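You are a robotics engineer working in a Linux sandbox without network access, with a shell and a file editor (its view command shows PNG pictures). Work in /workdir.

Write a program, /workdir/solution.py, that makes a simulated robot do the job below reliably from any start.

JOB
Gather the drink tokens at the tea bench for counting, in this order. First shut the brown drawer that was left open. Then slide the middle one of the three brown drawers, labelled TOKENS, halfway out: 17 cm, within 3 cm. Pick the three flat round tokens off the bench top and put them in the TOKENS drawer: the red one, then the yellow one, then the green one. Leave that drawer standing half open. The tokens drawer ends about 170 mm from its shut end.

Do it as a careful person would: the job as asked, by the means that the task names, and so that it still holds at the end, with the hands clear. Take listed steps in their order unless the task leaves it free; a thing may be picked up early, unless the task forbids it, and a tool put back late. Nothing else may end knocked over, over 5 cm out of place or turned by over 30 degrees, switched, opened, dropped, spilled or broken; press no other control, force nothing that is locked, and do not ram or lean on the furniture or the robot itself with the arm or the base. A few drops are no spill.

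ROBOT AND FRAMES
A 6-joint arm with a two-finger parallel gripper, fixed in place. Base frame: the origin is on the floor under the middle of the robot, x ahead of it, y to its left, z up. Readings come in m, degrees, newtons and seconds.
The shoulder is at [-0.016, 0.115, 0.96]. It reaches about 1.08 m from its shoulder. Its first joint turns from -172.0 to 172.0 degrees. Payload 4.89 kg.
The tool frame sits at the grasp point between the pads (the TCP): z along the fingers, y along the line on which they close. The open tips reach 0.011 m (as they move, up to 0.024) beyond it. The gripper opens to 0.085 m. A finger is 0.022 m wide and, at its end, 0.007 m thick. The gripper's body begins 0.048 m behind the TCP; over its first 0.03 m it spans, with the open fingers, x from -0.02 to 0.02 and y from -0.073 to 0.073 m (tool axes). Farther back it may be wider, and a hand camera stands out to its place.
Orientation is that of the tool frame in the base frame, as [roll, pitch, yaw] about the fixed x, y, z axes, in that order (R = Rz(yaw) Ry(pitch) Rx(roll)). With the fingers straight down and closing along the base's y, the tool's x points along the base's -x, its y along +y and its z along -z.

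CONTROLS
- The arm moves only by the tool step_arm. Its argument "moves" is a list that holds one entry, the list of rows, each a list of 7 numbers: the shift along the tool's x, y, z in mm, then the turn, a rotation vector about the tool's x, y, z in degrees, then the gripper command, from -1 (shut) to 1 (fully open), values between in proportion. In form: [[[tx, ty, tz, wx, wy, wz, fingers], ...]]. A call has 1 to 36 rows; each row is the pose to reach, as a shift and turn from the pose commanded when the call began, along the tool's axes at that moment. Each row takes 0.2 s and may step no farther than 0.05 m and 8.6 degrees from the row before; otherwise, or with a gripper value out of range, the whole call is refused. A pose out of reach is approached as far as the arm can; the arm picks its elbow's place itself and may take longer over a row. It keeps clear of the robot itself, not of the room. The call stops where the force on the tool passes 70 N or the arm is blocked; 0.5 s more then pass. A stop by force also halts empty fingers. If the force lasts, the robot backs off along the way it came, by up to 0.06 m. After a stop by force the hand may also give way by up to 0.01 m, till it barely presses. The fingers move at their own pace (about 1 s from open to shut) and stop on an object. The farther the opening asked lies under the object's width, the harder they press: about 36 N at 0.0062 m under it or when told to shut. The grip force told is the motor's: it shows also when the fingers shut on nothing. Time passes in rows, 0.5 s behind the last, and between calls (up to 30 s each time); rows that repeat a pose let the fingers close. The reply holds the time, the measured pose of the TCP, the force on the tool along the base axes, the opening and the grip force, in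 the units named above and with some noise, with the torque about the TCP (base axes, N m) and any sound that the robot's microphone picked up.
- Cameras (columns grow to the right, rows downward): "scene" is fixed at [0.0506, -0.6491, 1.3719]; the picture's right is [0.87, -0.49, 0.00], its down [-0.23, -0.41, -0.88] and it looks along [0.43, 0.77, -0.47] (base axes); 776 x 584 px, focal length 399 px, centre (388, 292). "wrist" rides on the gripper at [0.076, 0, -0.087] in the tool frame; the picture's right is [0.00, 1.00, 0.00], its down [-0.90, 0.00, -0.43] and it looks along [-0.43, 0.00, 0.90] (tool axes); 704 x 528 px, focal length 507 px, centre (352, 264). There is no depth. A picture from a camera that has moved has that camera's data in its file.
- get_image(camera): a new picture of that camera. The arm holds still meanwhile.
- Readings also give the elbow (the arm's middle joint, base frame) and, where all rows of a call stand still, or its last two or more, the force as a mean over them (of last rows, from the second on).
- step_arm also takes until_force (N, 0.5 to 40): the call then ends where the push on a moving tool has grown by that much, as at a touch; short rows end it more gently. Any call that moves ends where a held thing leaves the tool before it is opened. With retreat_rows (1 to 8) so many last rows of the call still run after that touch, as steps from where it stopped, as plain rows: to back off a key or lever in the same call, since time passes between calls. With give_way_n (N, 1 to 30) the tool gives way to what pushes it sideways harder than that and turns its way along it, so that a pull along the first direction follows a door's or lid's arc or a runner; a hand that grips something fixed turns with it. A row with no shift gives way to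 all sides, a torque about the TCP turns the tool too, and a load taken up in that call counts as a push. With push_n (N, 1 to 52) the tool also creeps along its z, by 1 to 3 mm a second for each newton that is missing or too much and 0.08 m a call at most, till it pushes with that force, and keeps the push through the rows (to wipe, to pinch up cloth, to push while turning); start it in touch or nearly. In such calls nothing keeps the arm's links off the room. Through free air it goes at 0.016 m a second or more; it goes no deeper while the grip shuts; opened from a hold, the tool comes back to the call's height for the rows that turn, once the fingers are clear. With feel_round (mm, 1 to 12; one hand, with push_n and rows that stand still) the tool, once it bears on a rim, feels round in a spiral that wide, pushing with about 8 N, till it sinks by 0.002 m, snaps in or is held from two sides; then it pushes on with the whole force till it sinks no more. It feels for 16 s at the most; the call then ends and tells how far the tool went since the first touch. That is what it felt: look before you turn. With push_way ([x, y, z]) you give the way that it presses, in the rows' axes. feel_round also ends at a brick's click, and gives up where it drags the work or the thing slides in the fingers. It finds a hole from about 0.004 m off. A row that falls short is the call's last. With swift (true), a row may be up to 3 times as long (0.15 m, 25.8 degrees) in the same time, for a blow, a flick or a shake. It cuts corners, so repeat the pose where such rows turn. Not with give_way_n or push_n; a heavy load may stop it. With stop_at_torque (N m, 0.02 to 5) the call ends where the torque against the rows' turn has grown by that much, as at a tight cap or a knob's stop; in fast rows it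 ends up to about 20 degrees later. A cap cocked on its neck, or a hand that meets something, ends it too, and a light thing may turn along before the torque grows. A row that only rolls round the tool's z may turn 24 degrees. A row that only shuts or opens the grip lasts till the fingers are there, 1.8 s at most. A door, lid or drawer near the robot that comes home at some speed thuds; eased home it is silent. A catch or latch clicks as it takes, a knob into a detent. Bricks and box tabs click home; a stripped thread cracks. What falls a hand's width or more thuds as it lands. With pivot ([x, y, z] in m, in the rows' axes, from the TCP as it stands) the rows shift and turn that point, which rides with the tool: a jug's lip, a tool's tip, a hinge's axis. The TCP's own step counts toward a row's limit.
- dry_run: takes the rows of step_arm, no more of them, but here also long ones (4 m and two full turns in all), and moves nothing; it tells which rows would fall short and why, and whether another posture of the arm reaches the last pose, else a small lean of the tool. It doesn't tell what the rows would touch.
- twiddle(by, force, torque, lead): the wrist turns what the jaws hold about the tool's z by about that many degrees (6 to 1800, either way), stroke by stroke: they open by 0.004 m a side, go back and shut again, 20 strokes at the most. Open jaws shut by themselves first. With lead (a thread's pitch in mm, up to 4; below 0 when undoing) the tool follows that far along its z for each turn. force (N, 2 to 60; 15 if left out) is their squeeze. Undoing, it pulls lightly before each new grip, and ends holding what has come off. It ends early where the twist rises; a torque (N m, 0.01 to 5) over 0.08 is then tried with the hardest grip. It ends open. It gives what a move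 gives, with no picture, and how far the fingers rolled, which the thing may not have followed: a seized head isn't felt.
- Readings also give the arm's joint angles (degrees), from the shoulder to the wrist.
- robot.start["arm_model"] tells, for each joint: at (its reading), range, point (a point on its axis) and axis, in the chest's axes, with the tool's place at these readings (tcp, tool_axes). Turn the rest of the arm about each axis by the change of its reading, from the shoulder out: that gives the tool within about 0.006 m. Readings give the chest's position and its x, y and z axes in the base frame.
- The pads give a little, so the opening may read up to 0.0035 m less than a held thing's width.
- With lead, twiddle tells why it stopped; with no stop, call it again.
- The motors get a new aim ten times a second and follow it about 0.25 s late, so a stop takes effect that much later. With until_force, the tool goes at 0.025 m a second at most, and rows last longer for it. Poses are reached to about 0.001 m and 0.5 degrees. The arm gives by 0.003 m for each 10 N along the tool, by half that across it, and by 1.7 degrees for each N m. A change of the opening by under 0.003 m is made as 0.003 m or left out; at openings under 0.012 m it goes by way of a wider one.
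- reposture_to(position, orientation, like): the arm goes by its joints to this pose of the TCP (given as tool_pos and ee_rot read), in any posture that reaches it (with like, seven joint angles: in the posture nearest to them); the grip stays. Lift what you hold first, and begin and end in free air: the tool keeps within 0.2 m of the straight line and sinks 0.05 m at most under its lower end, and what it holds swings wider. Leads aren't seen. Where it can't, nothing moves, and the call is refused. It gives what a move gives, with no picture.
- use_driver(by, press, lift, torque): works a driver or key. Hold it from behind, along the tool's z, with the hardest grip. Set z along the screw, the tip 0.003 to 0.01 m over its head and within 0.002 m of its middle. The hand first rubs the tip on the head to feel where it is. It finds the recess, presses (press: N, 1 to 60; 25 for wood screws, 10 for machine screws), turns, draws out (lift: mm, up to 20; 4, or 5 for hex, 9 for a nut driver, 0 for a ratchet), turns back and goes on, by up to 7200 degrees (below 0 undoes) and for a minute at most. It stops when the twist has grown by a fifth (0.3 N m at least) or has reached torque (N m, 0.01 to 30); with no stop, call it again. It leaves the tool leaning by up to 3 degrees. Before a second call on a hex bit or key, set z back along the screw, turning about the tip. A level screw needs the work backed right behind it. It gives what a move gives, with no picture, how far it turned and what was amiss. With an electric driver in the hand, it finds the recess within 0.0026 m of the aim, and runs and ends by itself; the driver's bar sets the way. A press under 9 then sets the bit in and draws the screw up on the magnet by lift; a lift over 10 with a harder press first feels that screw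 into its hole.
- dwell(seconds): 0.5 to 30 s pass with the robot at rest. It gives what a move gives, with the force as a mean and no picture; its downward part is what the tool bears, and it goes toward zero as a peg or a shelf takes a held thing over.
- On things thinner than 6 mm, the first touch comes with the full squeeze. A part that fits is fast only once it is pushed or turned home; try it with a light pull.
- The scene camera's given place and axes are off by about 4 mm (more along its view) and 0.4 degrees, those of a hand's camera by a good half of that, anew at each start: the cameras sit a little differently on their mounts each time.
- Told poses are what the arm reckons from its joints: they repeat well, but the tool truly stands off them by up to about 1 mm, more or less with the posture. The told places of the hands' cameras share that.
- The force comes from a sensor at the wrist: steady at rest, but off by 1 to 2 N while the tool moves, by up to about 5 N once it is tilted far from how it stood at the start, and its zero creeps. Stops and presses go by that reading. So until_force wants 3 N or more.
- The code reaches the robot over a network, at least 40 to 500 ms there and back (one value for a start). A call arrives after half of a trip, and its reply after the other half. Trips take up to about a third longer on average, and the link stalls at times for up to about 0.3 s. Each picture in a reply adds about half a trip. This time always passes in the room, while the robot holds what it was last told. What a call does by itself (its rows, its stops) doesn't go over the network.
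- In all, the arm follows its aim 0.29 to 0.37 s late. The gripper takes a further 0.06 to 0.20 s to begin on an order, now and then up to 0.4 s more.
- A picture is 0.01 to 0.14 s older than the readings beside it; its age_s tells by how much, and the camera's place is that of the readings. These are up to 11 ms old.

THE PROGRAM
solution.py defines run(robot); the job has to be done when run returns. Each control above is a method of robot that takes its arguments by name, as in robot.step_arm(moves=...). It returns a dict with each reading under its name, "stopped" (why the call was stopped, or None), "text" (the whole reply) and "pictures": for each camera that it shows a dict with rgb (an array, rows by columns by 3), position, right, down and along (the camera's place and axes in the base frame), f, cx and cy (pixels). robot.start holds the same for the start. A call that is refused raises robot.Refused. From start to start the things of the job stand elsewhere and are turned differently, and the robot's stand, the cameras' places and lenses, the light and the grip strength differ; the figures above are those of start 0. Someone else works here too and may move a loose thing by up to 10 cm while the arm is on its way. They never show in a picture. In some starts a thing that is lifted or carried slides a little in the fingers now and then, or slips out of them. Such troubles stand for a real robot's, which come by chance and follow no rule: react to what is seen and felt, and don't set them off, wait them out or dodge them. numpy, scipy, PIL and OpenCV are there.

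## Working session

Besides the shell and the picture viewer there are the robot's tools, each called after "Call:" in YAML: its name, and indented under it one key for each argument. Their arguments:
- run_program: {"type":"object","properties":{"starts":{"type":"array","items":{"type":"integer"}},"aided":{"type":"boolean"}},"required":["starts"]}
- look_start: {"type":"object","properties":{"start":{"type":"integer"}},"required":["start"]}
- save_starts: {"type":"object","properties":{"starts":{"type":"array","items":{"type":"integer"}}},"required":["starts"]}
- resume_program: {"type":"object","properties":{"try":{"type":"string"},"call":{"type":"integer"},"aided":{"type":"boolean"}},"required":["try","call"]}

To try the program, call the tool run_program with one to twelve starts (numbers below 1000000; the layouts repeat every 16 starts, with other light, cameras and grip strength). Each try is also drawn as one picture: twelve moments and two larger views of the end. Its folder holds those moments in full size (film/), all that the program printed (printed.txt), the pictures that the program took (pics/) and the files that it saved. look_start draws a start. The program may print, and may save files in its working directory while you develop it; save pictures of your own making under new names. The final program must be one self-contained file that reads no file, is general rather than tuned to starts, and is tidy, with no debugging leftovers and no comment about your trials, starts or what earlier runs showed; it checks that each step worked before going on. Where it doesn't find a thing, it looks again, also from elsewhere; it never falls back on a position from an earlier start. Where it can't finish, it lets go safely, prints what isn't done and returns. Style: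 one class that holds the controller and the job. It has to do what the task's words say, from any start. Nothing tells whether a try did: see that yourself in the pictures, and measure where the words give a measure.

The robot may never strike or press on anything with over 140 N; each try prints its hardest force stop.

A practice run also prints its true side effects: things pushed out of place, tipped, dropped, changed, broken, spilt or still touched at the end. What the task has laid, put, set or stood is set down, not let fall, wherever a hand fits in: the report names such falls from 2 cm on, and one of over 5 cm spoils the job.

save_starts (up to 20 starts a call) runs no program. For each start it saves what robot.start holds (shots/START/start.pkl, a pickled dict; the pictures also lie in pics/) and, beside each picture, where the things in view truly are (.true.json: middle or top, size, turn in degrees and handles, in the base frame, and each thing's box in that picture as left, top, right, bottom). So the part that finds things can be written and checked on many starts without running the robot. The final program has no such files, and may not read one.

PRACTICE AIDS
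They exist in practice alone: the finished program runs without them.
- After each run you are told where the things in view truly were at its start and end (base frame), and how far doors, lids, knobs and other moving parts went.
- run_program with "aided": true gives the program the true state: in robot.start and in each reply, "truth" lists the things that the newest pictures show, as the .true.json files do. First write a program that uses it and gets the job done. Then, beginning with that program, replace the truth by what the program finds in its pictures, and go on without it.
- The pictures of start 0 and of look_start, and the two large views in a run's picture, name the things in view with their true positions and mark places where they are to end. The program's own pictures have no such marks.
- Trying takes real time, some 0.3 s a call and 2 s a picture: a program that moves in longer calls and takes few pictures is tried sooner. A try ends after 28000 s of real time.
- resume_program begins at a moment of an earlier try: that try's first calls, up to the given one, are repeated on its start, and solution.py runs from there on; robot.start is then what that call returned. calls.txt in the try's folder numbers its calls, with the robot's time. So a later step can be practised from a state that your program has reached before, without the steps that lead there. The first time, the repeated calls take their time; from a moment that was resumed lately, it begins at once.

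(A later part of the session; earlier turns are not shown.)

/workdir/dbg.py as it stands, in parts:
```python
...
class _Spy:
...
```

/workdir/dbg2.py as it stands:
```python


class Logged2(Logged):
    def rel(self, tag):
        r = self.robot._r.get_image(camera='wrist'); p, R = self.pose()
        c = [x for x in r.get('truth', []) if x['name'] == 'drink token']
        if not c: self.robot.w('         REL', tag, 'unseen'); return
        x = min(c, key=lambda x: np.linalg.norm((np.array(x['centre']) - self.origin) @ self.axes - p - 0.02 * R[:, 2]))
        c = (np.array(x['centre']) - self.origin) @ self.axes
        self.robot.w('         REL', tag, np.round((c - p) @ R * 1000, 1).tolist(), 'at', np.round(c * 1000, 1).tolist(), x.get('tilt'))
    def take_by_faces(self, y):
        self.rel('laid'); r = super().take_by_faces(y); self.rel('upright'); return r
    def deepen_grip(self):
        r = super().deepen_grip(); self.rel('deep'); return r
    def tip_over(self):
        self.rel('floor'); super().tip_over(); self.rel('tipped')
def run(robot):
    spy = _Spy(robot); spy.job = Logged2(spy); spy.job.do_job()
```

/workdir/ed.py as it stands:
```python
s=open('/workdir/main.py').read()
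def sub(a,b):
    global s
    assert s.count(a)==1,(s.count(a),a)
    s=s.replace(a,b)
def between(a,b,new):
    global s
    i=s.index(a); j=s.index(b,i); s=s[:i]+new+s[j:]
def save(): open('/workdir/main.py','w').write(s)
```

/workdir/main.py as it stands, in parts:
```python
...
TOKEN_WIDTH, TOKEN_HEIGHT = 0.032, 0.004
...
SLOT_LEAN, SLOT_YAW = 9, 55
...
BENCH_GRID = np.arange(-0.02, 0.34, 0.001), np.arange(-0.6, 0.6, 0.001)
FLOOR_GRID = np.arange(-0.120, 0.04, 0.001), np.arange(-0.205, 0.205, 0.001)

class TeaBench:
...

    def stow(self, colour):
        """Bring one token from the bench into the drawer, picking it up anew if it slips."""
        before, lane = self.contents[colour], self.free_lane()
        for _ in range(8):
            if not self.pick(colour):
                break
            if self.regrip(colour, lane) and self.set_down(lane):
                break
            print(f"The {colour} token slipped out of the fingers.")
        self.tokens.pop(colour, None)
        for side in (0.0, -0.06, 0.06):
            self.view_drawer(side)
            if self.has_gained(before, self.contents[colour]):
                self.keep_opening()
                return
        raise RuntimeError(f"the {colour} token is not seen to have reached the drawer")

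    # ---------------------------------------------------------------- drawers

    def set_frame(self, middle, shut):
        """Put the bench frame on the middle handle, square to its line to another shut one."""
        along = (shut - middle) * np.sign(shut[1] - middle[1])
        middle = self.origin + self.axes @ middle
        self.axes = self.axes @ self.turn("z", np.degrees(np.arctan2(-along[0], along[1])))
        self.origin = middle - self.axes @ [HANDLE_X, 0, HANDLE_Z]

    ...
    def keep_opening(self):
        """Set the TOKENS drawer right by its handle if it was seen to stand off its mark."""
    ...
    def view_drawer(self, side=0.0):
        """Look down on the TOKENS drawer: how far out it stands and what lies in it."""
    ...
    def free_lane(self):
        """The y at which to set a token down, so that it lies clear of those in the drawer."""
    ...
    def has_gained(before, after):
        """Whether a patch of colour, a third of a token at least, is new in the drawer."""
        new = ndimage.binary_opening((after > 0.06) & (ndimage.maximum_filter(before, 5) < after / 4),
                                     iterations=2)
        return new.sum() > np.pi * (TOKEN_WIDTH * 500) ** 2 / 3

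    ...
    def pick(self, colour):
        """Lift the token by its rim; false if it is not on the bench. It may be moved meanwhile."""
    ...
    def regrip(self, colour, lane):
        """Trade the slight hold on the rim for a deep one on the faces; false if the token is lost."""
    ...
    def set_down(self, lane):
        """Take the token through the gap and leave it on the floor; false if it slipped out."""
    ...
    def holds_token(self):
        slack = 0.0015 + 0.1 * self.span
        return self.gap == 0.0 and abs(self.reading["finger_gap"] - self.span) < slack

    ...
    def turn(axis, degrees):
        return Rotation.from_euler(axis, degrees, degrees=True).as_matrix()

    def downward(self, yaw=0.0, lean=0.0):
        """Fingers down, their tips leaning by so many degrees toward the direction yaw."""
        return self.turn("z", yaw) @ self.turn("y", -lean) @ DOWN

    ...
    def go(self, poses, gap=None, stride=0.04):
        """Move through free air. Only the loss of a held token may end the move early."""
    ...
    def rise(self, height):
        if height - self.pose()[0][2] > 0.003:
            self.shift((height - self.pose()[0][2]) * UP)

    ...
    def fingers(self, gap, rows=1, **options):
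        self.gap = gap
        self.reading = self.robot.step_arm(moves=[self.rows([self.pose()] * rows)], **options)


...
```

Call:
run_program:
  starts: [25,26,27,17,7,2]
  aided: true

```text
start 25: the program ran to its end; ended at 282 s after 199 calls; force stops 0; side effects: none; picture: runs/014_start25/film.png
truly, at the start (base frame, m): spoons drawer middle [0.778, 0.271, 0.764], slid to 0.15 (shut 0.0, open 0.336); tokens drawer middle [0.928, -0.18, 0.764], slid to 0.0 (shut 0.0, open 0.336); drink token middle [0.792, -0.014, 0.922], turned 148.0 degrees; drink token middle [0.896, -0.159, 0.922], turned -30.0 degrees; drink token middle [0.826, -0.341, 0.922], turned -180.0 degrees
truly, at the end (base frame, m): spoons drawer middle [0.928, 0.271, 0.764], slid to 0.0 (shut 0.0, open 0.336); tokens drawer middle [0.741, -0.18, 0.764], slid to 0.1874 (shut 0.0, open 0.336); drink token middle [0.653, -0.085, 0.727], turned -144.0 degrees; inside of the tokens drawer top [0.786, -0.18, 0.725], turned 0.0 degrees; drink token middle [0.646, -0.153, 0.727], turned 70.0 degrees; drink token middle [0.65, -0.252, 0.727], turned -53.0 degrees; drink token middle [0.684, -0.171, 0.727], turned 1.0 degrees; drink token middle [0.683, -0.21, 0.727], turned -102.0 degrees; drink token middle [0.73, -0.171, 0.727], turned -106.0 degrees; drink token middle [0.729, -0.213, 0.727], turned 139.0 degrees; drink token middle [0.686, -0.103, 0.727], turned -178.0 degrees; drink token middle [0.684, -0.277, 0.727], turned -54.0 degrees; drink token middle [0.727, -0.1, 0.727], turned 146.0 degrees; drink token middle [0.769, -0.166, 0.727], turned -119.0 degrees; drink token middle [0.77, -0.211, 0.727], turned 174.0 degrees; drink token middle [0.726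, -0.277, 0.727], turned -104.0 degrees
truly, parts that move: spoons drawer slides from 0 (shut) to 336 (open) mm: 150 at the start, -0 to 150.2 on the way, 0 at the end; tokens drawer slides from 0 (shut) to 336 (open) mm: 0 at the start, 0 to 187.7 on the way, 187.4 at the end; coffee cupboard door turns from 0 (shut) to 110 (open) degrees: 0 at the start, 0 to 0 on the way, 0 at the end; tea cupboard door turns from 0 (shut) to 110 (open) degrees: 0 at the start, 0 to 0 on the way, 0 at the end; matches drawer slides from 0 (shut) to 336 (open) mm: 0 at the start, 0 to 0 on the way, 0 at the end
The green token slipped out of the fingers.
The green token slipped out of the fingers.
Done. The TOKENS drawer stands 187 mm open.

start 26: the program ran to its end; ended at 270 s after 170 calls; force stops 0; side effects: none; picture: runs/014_start26/film.png
truly, at the start (base frame, m): spoons drawer middle [0.728, 0.271, 0.764], slid to 0.15 (shut 0.0, open 0.336); tokens drawer middle [0.878, -0.18, 0.764], slid to 0.0 (shut 0.0, open 0.336); drink token middle [0.781, -0.008, 0.922], turned 177.0 degrees; drink token middle [0.796, -0.142, 0.922], turned -104.0 degrees; drink token middle [0.821, -0.373, 0.922], turned 29.0 degrees; teaspoon middle [0.705, 0.119, 0.729], turned -1.0 degrees; teaspoon middle [0.706, 0.164, 0.729], turned 4.0 degrees; teaspoon middle [0.703, 0.205, 0.729], turned -3.0 degrees; tea glass middle [1.01, -0.23, 0.966], turned 150.0 degrees
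truly, at the end (base frame, m): spoons drawer middle [0.878, 0.271, 0.764], slid to 0.0 (shut 0.0, open 0.336); tokens drawer middle [0.689, -0.18, 0.764], slid to 0.189 (shut 0.0, open 0.336); drink token middle [0.603, -0.088, 0.727], turned -130.0 degrees; inside of the tokens drawer top [0.734, -0.18, 0.725], turned 0.0 degrees; drink token middle [0.608, -0.158, 0.729], turned 168.0 degrees; drink token middle [0.606, -0.251, 0.727], turned 107.0 degrees; drink token middle [0.634, -0.172, 0.727], turned 1.0 degrees; drink token middle [0.632, -0.21, 0.727], turned -102.0 degrees; drink token middle [0.678, -0.171, 0.727], turned -106.0 degrees; drink token middle [0.678, -0.213, 0.727], turned 139.0 degrees; drink token middle [0.637, -0.104, 0.727], turned -178.0 degrees; drink token middle [0.635, -0.279, 0.727], turned -54.0 degrees; drink token middle [0.676, -0.1, 0.727], turned 146.0 degrees; drink token middle [0.717, -0.166, 0.727], turned -119.0 degrees; drink token middle [0.718, -0.211, 0.727], turned 174.0 degrees; drink token middle [0.675, -0.277, 0.727], turned -104.0 degrees
truly, parts that move: spoons drawer slides from 0 (shut) to 336 (open) mm: 150 at the start, -0 to 150.8 on the way, 0 at the end; tokens drawer slides from 0 (shut) to 336 (open) mm: 0 at the start, 0 to 189.3 on the way, 189 at the end; coffee cupboard door turns from 0 (shut) to 110 (open) degrees: 0 at the start, 0 to 0 on the way, 0 at the end; tea cupboard door turns from 0 (shut) to 110 (open) degrees: 0 at the start, 0 to 0 on the way, 0 at the end; matches drawer slides from 0 (shut) to 336 (open) mm: 0 at the start, 0 to 0 on the way, 0 at the end
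Done. The TOKENS drawer stands 188 mm open.

start 27: the program ran to its end; ended at 281 s after 201 calls; force stops 0; side effects: none; picture: runs/014_start27/film.png
truly, at the start (base frame, m): spoons drawer middle [0.778, 0.271, 0.764], slid to 0.15 (shut 0.0, open 0.336); tokens drawer middle [0.928, -0.18, 0.764], slid to 0.0 (shut 0.0, open 0.336); drink token middle [0.841, 0.016, 0.922], turned -25.0 degrees; drink token middle [0.84, -0.19, 0.922], turned -119.0 degrees; drink token middle [0.771, -0.349, 0.922], turned 107.0 degrees
truly, at the end (base frame, m): spoons drawer middle [0.928, 0.271, 0.764], slid to 0.0 (shut 0.0, open 0.336); tokens drawer middle [0.74, -0.18, 0.764], slid to 0.1884 (shut 0.0, open 0.336); drink token middle [0.652, -0.086, 0.727], turned 37.0 degrees; inside of the tokens drawer top [0.785, -0.18, 0.725], turned 0.0 degrees; drink token middle [0.653, -0.147, 0.727], turned -36.0 degrees; drink token middle [0.643, -0.263, 0.727], turned -8.0 degrees; drink token middle [0.683, -0.171, 0.727], turned 1.0 degrees; drink token middle [0.682, -0.21, 0.727], turned -102.0 degrees; drink token middle [0.729, -0.171, 0.727], turned -106.0 degrees; drink token middle [0.728, -0.213, 0.727], turned 139.0 degrees; drink token middle [0.685, -0.103, 0.727], turned -178.0 degrees; drink token middle [0.726, -0.1, 0.727], turned 146.0 degrees; drink token middle [0.683, -0.278, 0.727], turned -54.0 degrees; drink token middle [0.768, -0.166, 0.727], turned -119.0 degrees; drink token middle [0.769, -0.211, 0.727], turned 174.0 degrees; drink token middle [0.725, -0.277, 0.727], turned -104.0 degrees
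truly, parts that move: spoons drawer slides from 0 (shut) to 336 (open) mm: 150 at the start, -0 to 150.4 on the way, 0 at the end; tokens drawer slides from 0 (shut) to 336 (open) mm: 0 at the start, 0 to 188.9 on the way, 188.4 at the end; coffee cupboard door turns from 0 (shut) to 110 (open) degrees: 0 at the start, 0 to 0 on the way, 0 at the end; tea cupboard door turns from 0 (shut) to 110 (open) degrees: 0 at the start, 0 to 0 on the way, 0 at the end; matches drawer slides from 0 (shut) to 336 (open) mm: 0 at the start, 0 to 0 on the way, 0 at the end
The green token slipped out of the fingers.
The green token slipped out of the fingers.
Done. The TOKENS drawer stands 188 mm open.

start 17: the program ran to its end; ended at 293 s after 229 calls; force stops 0; side effects: coffee token was dropped, not set down; juice token was dropped, not set down; drink token was let fall 19 cm into its place; drink token was let fall 19 cm into its place; picture: runs/014_start17/film.png
truly, at the start (base frame, m): spoons drawer middle [0.678, 0.221, 0.764], slid to 0.15 (shut 0.0, open 0.336); tokens drawer middle [0.828, -0.23, 0.764], slid to 0.0 (shut 0.0, open 0.336); drink token middle [0.718, -0.044, 0.922], turned -25.0 degrees; drink token middle [0.778, -0.183, 0.922], turned -79.0 degrees; drink token middle [0.668, -0.385, 0.922], turned -122.0 degrees; teaspoon middle [0.655, 0.069, 0.729], turned -1.0 degrees; teaspoon middle [0.656, 0.114, 0.729], turned 4.0 degrees; teaspoon middle [0.653, 0.155, 0.729], turned -3.0 degrees
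truly, at the end (base frame, m): spoons drawer middle [0.828, 0.221, 0.764], slid to -0.0 (shut 0.0, open 0.336); tokens drawer middle [0.641, -0.23, 0.764], slid to 0.1872 (shut 0.0, open 0.336); drink token middle [0.553, -0.131, 0.727], turned 34.0 degrees; inside of the tokens drawer top [0.686, -0.23, 0.725], turned 0.0 degrees; drink token middle [0.646, -0.207, 0.731], turned 140.0 degrees; drink token middle [0.684, -0.211, 0.731], turned 24.0 degrees; drink token middle [0.586, -0.152, 0.727], turned -178.0 degrees; drink token middle [0.585, -0.221, 0.727], turned 1.0 degrees; drink token middle [0.627, -0.15, 0.727], turned 146.0 degrees; drink token middle [0.589, -0.106, 0.727], turned 24.0 degrees; drink token middle [0.63, -0.22, 0.727], turned -106.0 degrees; drink token middle [0.626, -0.11, 0.727], turned -167.0 degrees; drink token middle [0.583, -0.26, 0.727], turned -102.0 degrees; drink token middle [0.672, -0.149, 0.727], turned -118.0 degrees; drink token middle [0.629, -0.263, 0.727], turned 139.0 degrees; drink token middle [0.669, -0.216, 0.727], turned -119.0 degrees
truly, parts that move: spoons drawer slides from 0 (shut) to 336 (open) mm: 150 at the start, -0 to 150 on the way, -0 at the end; tokens drawer slides from 0 (shut) to 336 (open) mm: 0 at the start, 0 to 187.2 on the way, 187.2 at the end; coffee cupboard door turns from 0 (shut) to 110 (open) degrees: 0 at the start, 0 to 0 on the way, 0 at the end; tea cupboard door turns from 0 (shut) to 110 (open) degrees: 0 at the start, 0 to 0 on the way, 0 at the end; matches drawer slides from 0 (shut) to 336 (open) mm: 0 at the start, 0 to 0 on the way, 0 at the end
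The yellow token slipped out of the fingers.
The green token slipped out of the fingers.
The green token slipped out of the fingers.
Stopped: the green token is not seen to have reached the drawer.
Not done: put the green token in the drawer; draw the hand clear.

start 7: the program ran to its end; ended at 313 s after 184 calls; force stops 0; side effects: none; picture: runs/014_start7/film.png
truly, at the start (base frame, m): spoons drawer middle [0.678, 0.271, 0.764], slid to 0.15 (shut 0.0, open 0.336); tokens drawer middle [0.828, -0.18, 0.764], slid to 0.0 (shut 0.0, open 0.336); drink token middle [0.694, 0.004, 0.922], turned 50.0 degrees; drink token middle [0.758, -0.128, 0.922], turned 40.0 degrees; drink token middle [0.707, -0.303, 0.922], turned 86.0 degrees
truly, at the end (base frame, m): spoons drawer middle [0.828, 0.271, 0.764], slid to 0.0 (shut 0.0, open 0.336); tokens drawer middle [0.64, -0.18, 0.764], slid to 0.1878 (shut 0.0, open 0.336); drink token middle [0.553, -0.143, 0.727], turned 109.0 degrees; inside of the tokens drawer top [0.686, -0.18, 0.725], turned 0.0 degrees; drink token middle [0.551, -0.082, 0.727], turned 109.0 degrees; drink token middle [0.554, -0.245, 0.727], turned -162.0 degrees; drink token middle [0.584, -0.171, 0.727], turned 1.0 degrees; drink token middle [0.583, -0.21, 0.727], turned -102.0 degrees; drink token middle [0.629, -0.171, 0.727], turned -106.0 degrees; drink token middle [0.629, -0.213, 0.727], turned 139.0 degrees; drink token middle [0.587, -0.104, 0.727], turned -178.0 degrees; drink token middle [0.583, -0.277, 0.727], turned -54.0 degrees; drink token middle [0.627, -0.1, 0.727], turned 146.0 degrees; drink token middle [0.669, -0.166, 0.727], turned -119.0 degrees; drink token middle [0.669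, -0.211, 0.727], turned 174.0 degrees; drink token middle [0.626, -0.277, 0.727], turned -104.0 degrees
truly, parts that move: spoons drawer slides from 0 (shut) to 336 (open) mm: 150 at the start, -0 to 151.4 on the way, 0 at the end; tokens drawer slides from 0 (shut) to 336 (open) mm: 0 at the start, 0 to 188 on the way, 187.8 at the end; coffee cupboard door turns from 0 (shut) to 110 (open) degrees: 0 at the start, 0 to 0 on the way, 0 at the end; tea cupboard door turns from 0 (shut) to 110 (open) degrees: 0 at the start, 0 to 0 on the way, 0 at the end; matches drawer slides from 0 (shut) to 336 (open) mm: 0 at the start, 0 to 0 on the way, 0 at the end
The green token slipped out of the fingers.
Done. The TOKENS drawer stands 188 mm open.

start 2: the program ran to its end; ended at 295 s after 172 calls; force stops 0; side effects: none; picture: runs/014_start2/film.png
truly, at the start (base frame, m): spoons drawer middle [0.678, 0.221, 0.764], slid to 0.15 (shut 0.0, open 0.336); tokens drawer middle [0.828, -0.23, 0.764], slid to 0.0 (shut 0.0, open 0.336); drink token middle [0.692, -0.014, 0.922], turned -121.0 degrees; drink token middle [0.725, -0.208, 0.922], turned 87.0 degrees; drink token middle [0.668, -0.367, 0.922], turned 96.0 degrees
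truly, at the end (base frame, m): spoons drawer middle [0.828, 0.221, 0.764], slid to 0.0 (shut 0.0, open 0.336); tokens drawer middle [0.64, -0.23, 0.764], slid to 0.1884 (shut 0.0, open 0.336); drink token middle [0.55, -0.141, 0.727], turned -56.0 degrees; inside of the tokens drawer top [0.685, -0.23, 0.725], turned 0.0 degrees; drink token middle [0.552, -0.311, 0.727], turned 160.0 degrees; drink token middle [0.552, -0.208, 0.727], turned 177.0 degrees; drink token middle [0.586, -0.223, 0.727], turned 1.0 degrees; drink token middle [0.582, -0.26, 0.727], turned -102.0 degrees; drink token middle [0.629, -0.221, 0.727], turned -106.0 degrees; drink token middle [0.628, -0.263, 0.727], turned 139.0 degrees; drink token middle [0.587, -0.154, 0.727], turned -178.0 degrees; drink token middle [0.585, -0.329, 0.727], turned -55.0 degrees; drink token middle [0.626, -0.15, 0.727], turned 146.0 degrees; drink token middle [0.668, -0.216, 0.727], turned -119.0 degrees; drink token middle [0.669, -0.261, 0.727], turned 174.0 degrees; drink token middle [0.625, -0.327, 0.727], turned -104.0 degrees
truly, parts that move: spoons drawer slides from 0 (shut) to 336 (open) mm: 150 at the start, 0 to 150.2 on the way, 0 at the end; tokens drawer slides from 0 (shut) to 336 (open) mm: 0 at the start, 0 to 188.6 on the way, 188.4 at the end; coffee cupboard door turns from 0 (shut) to 110 (open) degrees: 0 at the start, 0 to 0 on the way, 0 at the end; tea cupboard door turns from 0 (shut) to 110 (open) degrees: 0 at the start, 0 to 0 on the way, 0 at the end; matches drawer slides from 0 (shut) to 336 (open) mm: 0 at the start, 0 to 0 on the way, 0 at the end
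Done. The TOKENS drawer stands 188 mm open.
```

```bash
cd /workdir && for s in 25 26 27 17 7 2; do echo == $s; grep "REL\|left the tool\|heard" runs/014_start$s/log.txt | grep -v "REL laid\|REL tipped" | cut -c1-170 | sed 's/^ *//'; done
```

```text
== 25
REL upright [1.6, -0.2, 30.3] at [44.7, 93.0, 21.0] 89
REL deep [2.5, -0.0, 10.3] at [44.7, 92.0, 17.0] 90
REL floor [2.0, -0.4, 10.3] at [-76.3, 92.0, -178.0] 97
REL upright [2.0, -0.3, 30.6] at [44.7, 28.0, 21.0] 89
REL deep [0.1, -0.1, 10.5] at [44.7, 30.0, 17.0] 90
REL floor [-0.2, -0.5, 10.1] at [-74.3, 32.0, -178.0] 97
200.6 lay_over_edge<regrip<stow 17  [70.5, -129.7, 35.6] [179.8, 0.3, -161.1] F [0.7, -0.6, 0.0] gap 0.0 stopped in row 7: the held thing left the tool; 
216.2 lay_over_edge<regrip<stow 16  [64.7, -116.9, 35.0] [-179.8, -0.1, -158.6] F [0.7, 0.3, 0.1] gap 0.0 stopped in row 7: the held thing left the tool; 
REL upright [1.2, 0.2, 29.5] at [44.8, -76.0, 22.0] 89
REL deep [0.0, 0.3, 10.5] at [44.8, -75.0, 17.0] 90
REL floor [-0.6, -0.3, 28.0] at [-78.2, -75.0, -178.0] 98
== 26
REL upright [5.0, 0.2, 30.8] at [44.7, 85.8, 20.1] 90
REL deep [2.5, 0.6, 10.0] at [44.7, 87.8, 17.1] 90
REL floor [2.7, 0.6, 9.8] at [-77.2, 90.1, -177.9] 97
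REL upright [1.2, 0.7, 29.9] at [44.6, 28.8, 20.9] 90
REL deep [0.3, 0.5, 10.5] at [44.6, 29.8, 16.9] 90
REL floor [0.5, 0.0, 10.4] at [-75.4, 29.1, -178.1] 97
REL upright [0.1, 0.7, 31.9] at [44.4, -76.2, 19.9] 90
REL deep [-1.9, 0.1, 10.9] at [45.4, -74.2, 16.9] 90
REL floor [-1.3, 0.0, 10.5] at [-74.6, -75.9, -178.1] 97
== 27
REL upright [1.3, -0.3, 30.8] at [45.6, 93.2, 20.4] 90
REL deep [2.0, -0.0, 10.7] at [45.6, 93.2, 16.4] 90
REL floor [2.4, 0.5, 14.4] at [-77.4, 91.3, -178.6] 97
REL upright [-2.1, -0.0, 29.7] at [44.6, 32.2, 21.5] 89
REL deep [-0.1, 0.2, 11.2] at [44.6, 30.2, 16.5] 90
REL floor [-0.5, 0.7, 10.9] at [-75.4, 30.3, -178.5] 97
197.1 lay_over_edge<regrip<stow 17  [31.6, -154.0, 34.6] [-180.0, 0.2, 175.3] F [-0.8, 0.9, 0.2] gap 0.0 stopped in row 4: the held thing left the tool; 
214.0 lay_over_edge<regrip<stow 17  [43.1, -83.9, 36.1] [-180.0, 0.0, -104.3] F [0.7, 0.5, 0.2] gap 0.0 stopped in row 15: the held thing left the tool;
REL upright [-1.4, -0.2, 29.6] at [44.5, -73.8, 20.6] 90
REL deep [0.5, -0.1, 10.9] at [44.5, -75.8, 16.6] 90
REL floor [0.1, 0.3, 10.7] at [-75.5, -74.7, -178.4] 97
== 17
REL upright [2.1, -0.7, 30.8] at [46.0, 98.4, 20.8] 88
REL deep [0.7, 0.2, 10.3] at [45.0, 99.4, 16.8] 90
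REL floor [0.7, -0.1, 10.1] at [-76.0, 98.6, -178.2] 98
REL upright [4.7, -0.3, 35.1] at [45.9, 30.4, 16.6] 91
REL deep [4.8, -0.3, 10.4] at [45.9, 30.4, 16.6] 90
170.6 set_down<stow 10  [-66.7, 36.5, 40.8] [173.5, -4.1, -120.9] F [0.1, 0.0, -0.6] gap 0.0 stopped in row 6: the held thing left the tool;  heard: thud
216.6 lay_over_edge<regrip<stow 18  [58.2, -126.2, 34.6] [-179.9, 0.0, -172.6] F [-0.1, 0.9, -0.8] gap 0.0 stopped in row 6: the held thing left the tool; 
REL upright [2.2, -0.5, 31.9] at [44.9, 33.4, 19.5] 90
REL deep [0.9, 0.1, 11.2] at [44.9, 34.4, 16.5] 90
261.4 set_down<stow 10  [-63.9, 37.0, 42.7] [173.5, -4.4, -120.0] F [0.0, 0.2, -0.7] gap 0.0 stopped in row 6: the held thing left the tool;  heard: thud
== 7
REL upright [-0.5, 0.6, 31.0] at [45.2, 30.5, 20.7] 88
REL deep [-1.6, 0.2, 11.5] at [45.2, 31.5, 15.7] 90
REL floor [-1.1, 1.2, 11.4] at [-75.8, 32.4, -179.3] 98
REL upright [0.6, 0.1, 30.3] at [45.2, 89.5, 21.6] 89
REL deep [-1.3, -0.2, 12.4] at [45.2, 91.5, 15.6] 90
REL floor [-0.7, 0.7, 12.1] at [-75.8, 93.4, -179.4] 97
235.3 lay_over_edge<regrip<stow 17  [53.4, -94.1, 35.3] [-179.7, -0.1, -134.3] F [0.1, 0.4, 1.4] gap 0.0 stopped in row 11: the held thing left the tool;
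REL upright [-1.4, -0.1, 32.0] at [45.3, -73.5, 18.8] 89
REL deep [-2.5, 0.1, 11.5] at [45.3, -72.5, 15.8] 90
REL floor [-3.0, 0.5, 30.0] at [-76.7, -74.6, -179.2] 98
== 2
REL upright [6.0, -0.3, 30.4] at [45.3, 89.2, 21.0] 88
REL deep [5.6, -0.1, 10.3] at [45.3, 89.2, 17.0] 90
REL floor [6.3, 0.1, 10.2] at [-78.7, 91.6, -178.0] 97
REL upright [6.0, -0.2, 30.3] at [44.8, -71.8, 21.1] 89
REL deep [5.0, -0.0, 10.3] at [44.9, -70.8, 17.1] 90
REL floor [4.5, 0.2, 10.3] at [-77.2, -77.4, -177.9] 97
REL upright [5.4, -0.5, 29.4] at [45.1, 24.2, 21.9] 89
REL deep [3.0, -0.2, 11.0] at [45.1, 26.2, 16.9] 90
REL floor [3.4, 0.0, 11.1] at [-77.9, 25.6, -178.1] 97
```

```bash
cd /workdir && grep -n "16[5-9]\.\|170\.\|25[6-9]\.\|26[01]\." runs/014_start17/calls.txt; grep -B8 -A3 "170.6 set_down" runs/014_start17/log.txt | cut -c1-180; grep opening runs/014_start17/log.txt | head -3
cat > ex10.py <<'E'


def run(robot):
    spy = _Spy(robot); t = spy.job = Logged2(spy)
    t.origin = np.array([0.6401, -0.2305, 0.9192]); t.gap = 0.0; t.span = TOKEN_HEIGHT
    facing = t.turn("y", SLOT_LEAN) @ t.downward(SLOT_YAW)
    t.rel('start')
    t.rise(0.075); t.rel('risen')
    for y in (-0.09, 0.04, -0.09):
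        t.go([([0.06, y, 0.075], facing)], stride=0.03); t.rel('moved')
        if not t.holds_token(): break
    print(open('log.txt').read())
E
cat main.py dbg.py dbg2.py ex10.py > solution.py
```

```text
111:111 166.4 s step_arm
112:112 167.8 s step_arm
113:113 167.9 s get_image
114:114 168.9 s step_arm
115:115 170.6 s step_arm
192:192 256.9 s step_arm
193:193 258.3 s step_arm
194:194 258.4 s get_image
195:195 259.5 s step_arm
196:196 261.4 s step_arm
 161.7 take_by_faces<take_by_faces<regrip 13  [45.6, 35.2, 51.7] [-180.0, -0.2, -90.0] F [-0.8, 0.3, -0.3] gap 0.0041 
         REL upright [4.7, -0.3, 35.1] at [45.9, 30.4, 16.6] 91
 163.1 deepen_grip<deepen_grip<regrip 13 {'until_force': 3} [45.6, 35.0, 51.6] [-179.9, -0.2, -90.0] F [-0.9, 0.6, -0.1] gap 0.0041 stopped in row 2: the force on the tool changed 
 164.6 fingers<deepen_grip<deepen_grip 1  [45.7, 35.0, 51.6] [-179.9, -0.2, -90.0] F [-0.8, 0.4, -0.1] gap 0.01 
 166.4 deepen_grip<deepen_grip<regrip 5  [45.6, 35.2, 26.9] [-179.9, -0.2, -90.0] F [0.0, 0.8, 0.0] gap 0.01 
 167.8 fingers<shut_on<deepen_grip 1  [45.6, 35.2, 27.0] [-179.9, -0.2, -90.0] F [0.1, 0.4, 0.2] gap 0.0041 
         REL deep [4.8, -0.3, 10.4] at [45.9, 30.4, 16.6] 90
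 168.9 rise<set_down<stow 1  [45.6, 35.0, 43.2] [-179.9, -0.2, -90.0] F [-0.8, -0.3, -0.9] gap 0.0041 
 170.6 set_down<stow 10  [-66.7, 36.5, 40.8] [173.5, -4.1, -120.9] F [0.1, 0.0, -0.6] gap 0.0 stopped in row 6: the held thing left the tool;  heard: thud
 171.6 rise<find_token<pick 1  [-67.4, 36.4, 59.9] [173.6, -4.2, -121.0] F [0.6, 0.7, -0.6] gap 0.0 
 174.7 find_token<pick<stow 11  [-1.8, 48.9, 121.7] [180.0, 0.1, 164.0] F [-0.3, 0.2, -1.1] gap 0.0853 
       pic sight_token<sight_token<find_token 
  46.0 grip_handle<adjust_opening<open_tokens_drawer 1 {'until_force': 10} [5.3, -4.6, -153.5] [124.5, -17.9, 114.5] F [-5.2, 0.0, -0.6] gap 0.0324 
  48.6 fingers<grip_handle<adjust_opening 6 {'give_way_n': 4} [4.4, -4.4, -154.6] [124.7, -17.8, 114.6] F [-8.4, 0.4, -0.5] gap 0.0097 
  52.5 slide<adjust_opening<open_tokens_drawer 16  [-182.7, -3.8, -154.6] [124.4, -17.6, 114.6] F [-2.7, -4.7, -1.3] gap 0.0097 
```

Call:
resume_program:
  try: "runs/014_start17"
  call: 113
  aided: true

```text
start 17: the program ran to its end; ended at 171 s after 5 calls; force stops 0; side effects: drink token was let fall 3 cm into its place; picture: runs/015_start17/film.png
truly, at the start (base frame, m): spoons drawer middle [0.678, 0.221, 0.764], slid to 0.15 (shut 0.0, open 0.336); tokens drawer middle [0.828, -0.23, 0.764], slid to 0.0 (shut 0.0, open 0.336); drink token middle [0.718, -0.044, 0.922], turned -25.0 degrees; drink token middle [0.778, -0.183, 0.922], turned -79.0 degrees; drink token middle [0.668, -0.385, 0.922], turned -122.0 degrees; teaspoon middle [0.655, 0.069, 0.729], turned -1.0 degrees; teaspoon middle [0.656, 0.114, 0.729], turned 4.0 degrees; teaspoon middle [0.653, 0.155, 0.729], turned -3.0 degrees
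truly, at the end (base frame, m): spoons drawer middle [0.828, 0.221, 0.764], slid to -0.0 (shut 0.0, open 0.336); tokens drawer middle [0.641, -0.23, 0.764], slid to 0.1872 (shut 0.0, open 0.336); drink token middle [0.553, -0.131, 0.727], turned 34.0 degrees; inside of the tokens drawer top [0.686, -0.23, 0.725], turned 0.0 degrees; drink token middle [0.714, -0.203, 0.922], turned 147.0 degrees; drink token middle [0.668, -0.385, 0.922], turned -122.0 degrees; drink token middle [0.669, -0.216, 0.727], turned -119.0 degrees; drink token middle [0.67, -0.261, 0.727], turned 174.0 degrees; drink token middle [0.672, -0.149, 0.727], turned -118.0 degrees; tea glass middle [0.96, -0.28, 0.966], turned 150.0 degrees; drink token middle [0.671, -0.111, 0.727], turned 79.0 degrees; drink token middle [0.585, -0.221, 0.727], turned 1.0 degrees; drink token middle [0.583, -0.26, 0.727], turned -102.0 degrees; drink token middle [0.668, -0.325, 0.727], turned -22.0 degrees; drink token middle [0.586, -0.152, 0.727], turned -178.0 degrees; drink token middle [0.589, -0.106, 0.727], turned 24.0 degrees
truly, parts that move: spoons drawer slides from 0 (shut) to 336 (open) mm: 150 at the start, -0 to 150 on the way, -0 at the end; tokens drawer slides from 0 (shut) to 336 (open) mm: 0 at the start, 0 to 187.2 on the way, 187.2 at the end; coffee cupboard door turns from 0 (shut) to 110 (open) degrees: 0 at the start, 0 to 0 on the way, 0 at the end; tea cupboard door turns from 0 (shut) to 110 (open) degrees: 0 at the start, 0 to 0 on the way, 0 at the end
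         REL start [4.5, -0.4, 10.4] at [45.9, 29.5, 16.8] 90
 169.4 rise 2  [45.6, 33.9, 75.0] [-179.9, -0.2, -90.0] F [-0.5, -0.4, -0.5] gap 0.0049 
         REL risen [6.2, -26.2, 69.3] at [71.9, 27.5, 5.8] 176
 170.5  6  [47.7, 18.4, 76.3] [178.9, -0.3, -94.5] F [-0.1, 0.9, 0.0] gap 0.0 stopped in row 1: the held thing left the tool; 
         REL moved [-11.5, -26.8, 72.9] at [73.9, 27.5, 2.8] 180
```

Call:
resume_program:
  try: "runs/014_start17"
  call: 194
  aided: true

```text
start 17: the program ran to its end; ended at 269 s after 6 calls; force stops 3, the hardest at 197 N; side effects: coffee token was dropped, not set down; drink token was let fall 11 cm into its place; picture: runs/016_start17/film.png
truly, at the start (base frame, m): spoons drawer middle [0.678, 0.221, 0.764], slid to 0.15 (shut 0.0, open 0.336); tokens drawer middle [0.828, -0.23, 0.764], slid to 0.0 (shut 0.0, open 0.336); drink token middle [0.718, -0.044, 0.922], turned -25.0 degrees; drink token middle [0.778, -0.183, 0.922], turned -79.0 degrees; drink token middle [0.668, -0.385, 0.922], turned -122.0 degrees; teaspoon middle [0.655, 0.069, 0.729], turned -1.0 degrees; teaspoon middle [0.656, 0.114, 0.729], turned 4.0 degrees; teaspoon middle [0.653, 0.155, 0.729], turned -3.0 degrees
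truly, at the end (base frame, m): spoons drawer middle [0.828, 0.221, 0.764], slid to -0.0 (shut 0.0, open 0.336); tokens drawer middle [0.641, -0.23, 0.764], slid to 0.1872 (shut 0.0, open 0.336); drink token middle [0.553, -0.131, 0.727], turned 34.0 degrees; inside of the tokens drawer top [0.686, -0.23, 0.725], turned 0.0 degrees; drink token middle [0.574, -0.213, 0.731], turned 116.0 degrees; drink token middle [0.7, -0.433, 0.922], turned -117.0 degrees; drink token middle [0.668, -0.325, 0.727], turned -22.0 degrees; drink token middle [0.672, -0.371, 0.727], turned -145.0 degrees; drink token middle [0.67, -0.261, 0.727], turned 174.0 degrees; drink token middle [0.669, -0.216, 0.727], turned -119.0 degrees; drink token middle [0.584, -0.327, 0.727], turned -54.0 degrees; drink token middle [0.588, -0.373, 0.727], turned -130.0 degrees; drink token middle [0.583, -0.26, 0.727], turned -102.0 degrees; drink token middle [0.587, -0.223, 0.727], turned 0.0 degrees; drink token middle [0.672, -0.149, 0.727], turned -118.0 degrees; drink token middle [0.586, -0.152, 0.727], turned -178.0 degrees
truly, parts that move: spoons drawer slides from 0 (shut) to 336 (open) mm: 150 at the start, -0 to 150 on the way, -0 at the end; tokens drawer slides from 0 (shut) to 336 (open) mm: 0 at the start, 0 to 187.2 on the way, 187.2 at the end; matches drawer slides from 0 (shut) to 336 (open) mm: 0 at the start, 0 to 0 on the way, 0 at the end
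         REL start [72.9, -132.3, 97.0] at [-66.1, 17.5, -188.2] 166
 263.9 rise 3  [-107.2, 86.6, 70.4] [115.7, -0.4, -41.5] F [0.2, -1.1, -3.3] gap 0.0 
 264.9 rise 1  [-109.1, 89.9, 75.4] [116.7, -2.0, -41.0] F [-0.1, -0.4, -2.9] gap 0.0 
         REL risen [70.7, -226.0, 143.2] at [-66.1, 17.5, -188.2] 166
 268.6  14  [60.9, -90.0, 75.6] [172.5, -5.3, -124.4] F [-0.7, -0.3, -0.8] gap 0.0 
         REL moved [86.3, -72.8, 72.2] at [59.9, -202.5, 2.8] 0
```

```bash
cd /workdir && python3 - <<'E'
from ed import *
sub("FLOOR_GRID = np.arange(-0.120, 0.04, 0.001)","FLOOR_GRID = np.arange(-0.125, 0.08, 0.001)")
between("    def stow(self, colour):","    # ---------------------------------------------------------------- drawers",'''    def stow(self, colour):
        """Bring one token from the bench into the drawer, picking it up anew if it slips."""
        before, lane = self.contents[colour], self.free_lane()
        laid = False
        for _ in range(8):
            if laid or not self.pick(colour):
                break
            laid = self.regrip(colour, lane) and self.set_down(lane)
            if not laid:
                print(f"The {colour} token slipped out of the fingers.")
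        self.tokens.pop(colour, None)
        for side in (0.0, -0.06, 0.06):
            self.view_drawer(side)
            if self.has_gained(before, self.contents[colour]):
                if not laid:
                    print(f"The {colour} token fell into the drawer; it was not set down.")
                self.keep_opening()
                return
        raise RuntimeError(f"the {colour} token is not seen to have reached the drawer")

''')
save()
E
cat main.py dbg.py > solution.py; grep -h "token" runs/011_start17/log.txt | grep -v "<" | cut -c1-80
```

```text
         token red [82.0, 190.7] [0.7218, -0.041, 0.923]
         token red [82.5, 189.3] [0.7223, -0.0423, 0.923]
         token red [81.7, 189.7] [0.7215, -0.0419, 0.923]
         token red [81.8, 189.8] [0.7216, -0.0419, 0.923]
         token yellow [143.2, 49.8] [0.7833, -0.1817, 0.9215]
         token yellow None None
         token yellow None None
         token yellow [44.1, 42.7] [0.6842, -0.189, 0.9215]
         token yellow [45.1, 41.7] [0.6852, -0.19, 0.9215]
         token yellow [44.5, 42.2] [0.6846, -0.1895, 0.9215]
         token yellow [44.5, 42.1] [0.6846, -0.1897, 0.9215]
         token green [32.8, -153.2] [0.6734, -0.385, 0.9215]
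         token green [31.7, -152.6] [0.6723, -0.3843, 0.9215]
         token green [32.2, -152.2] [0.6728, -0.384, 0.9215]
```

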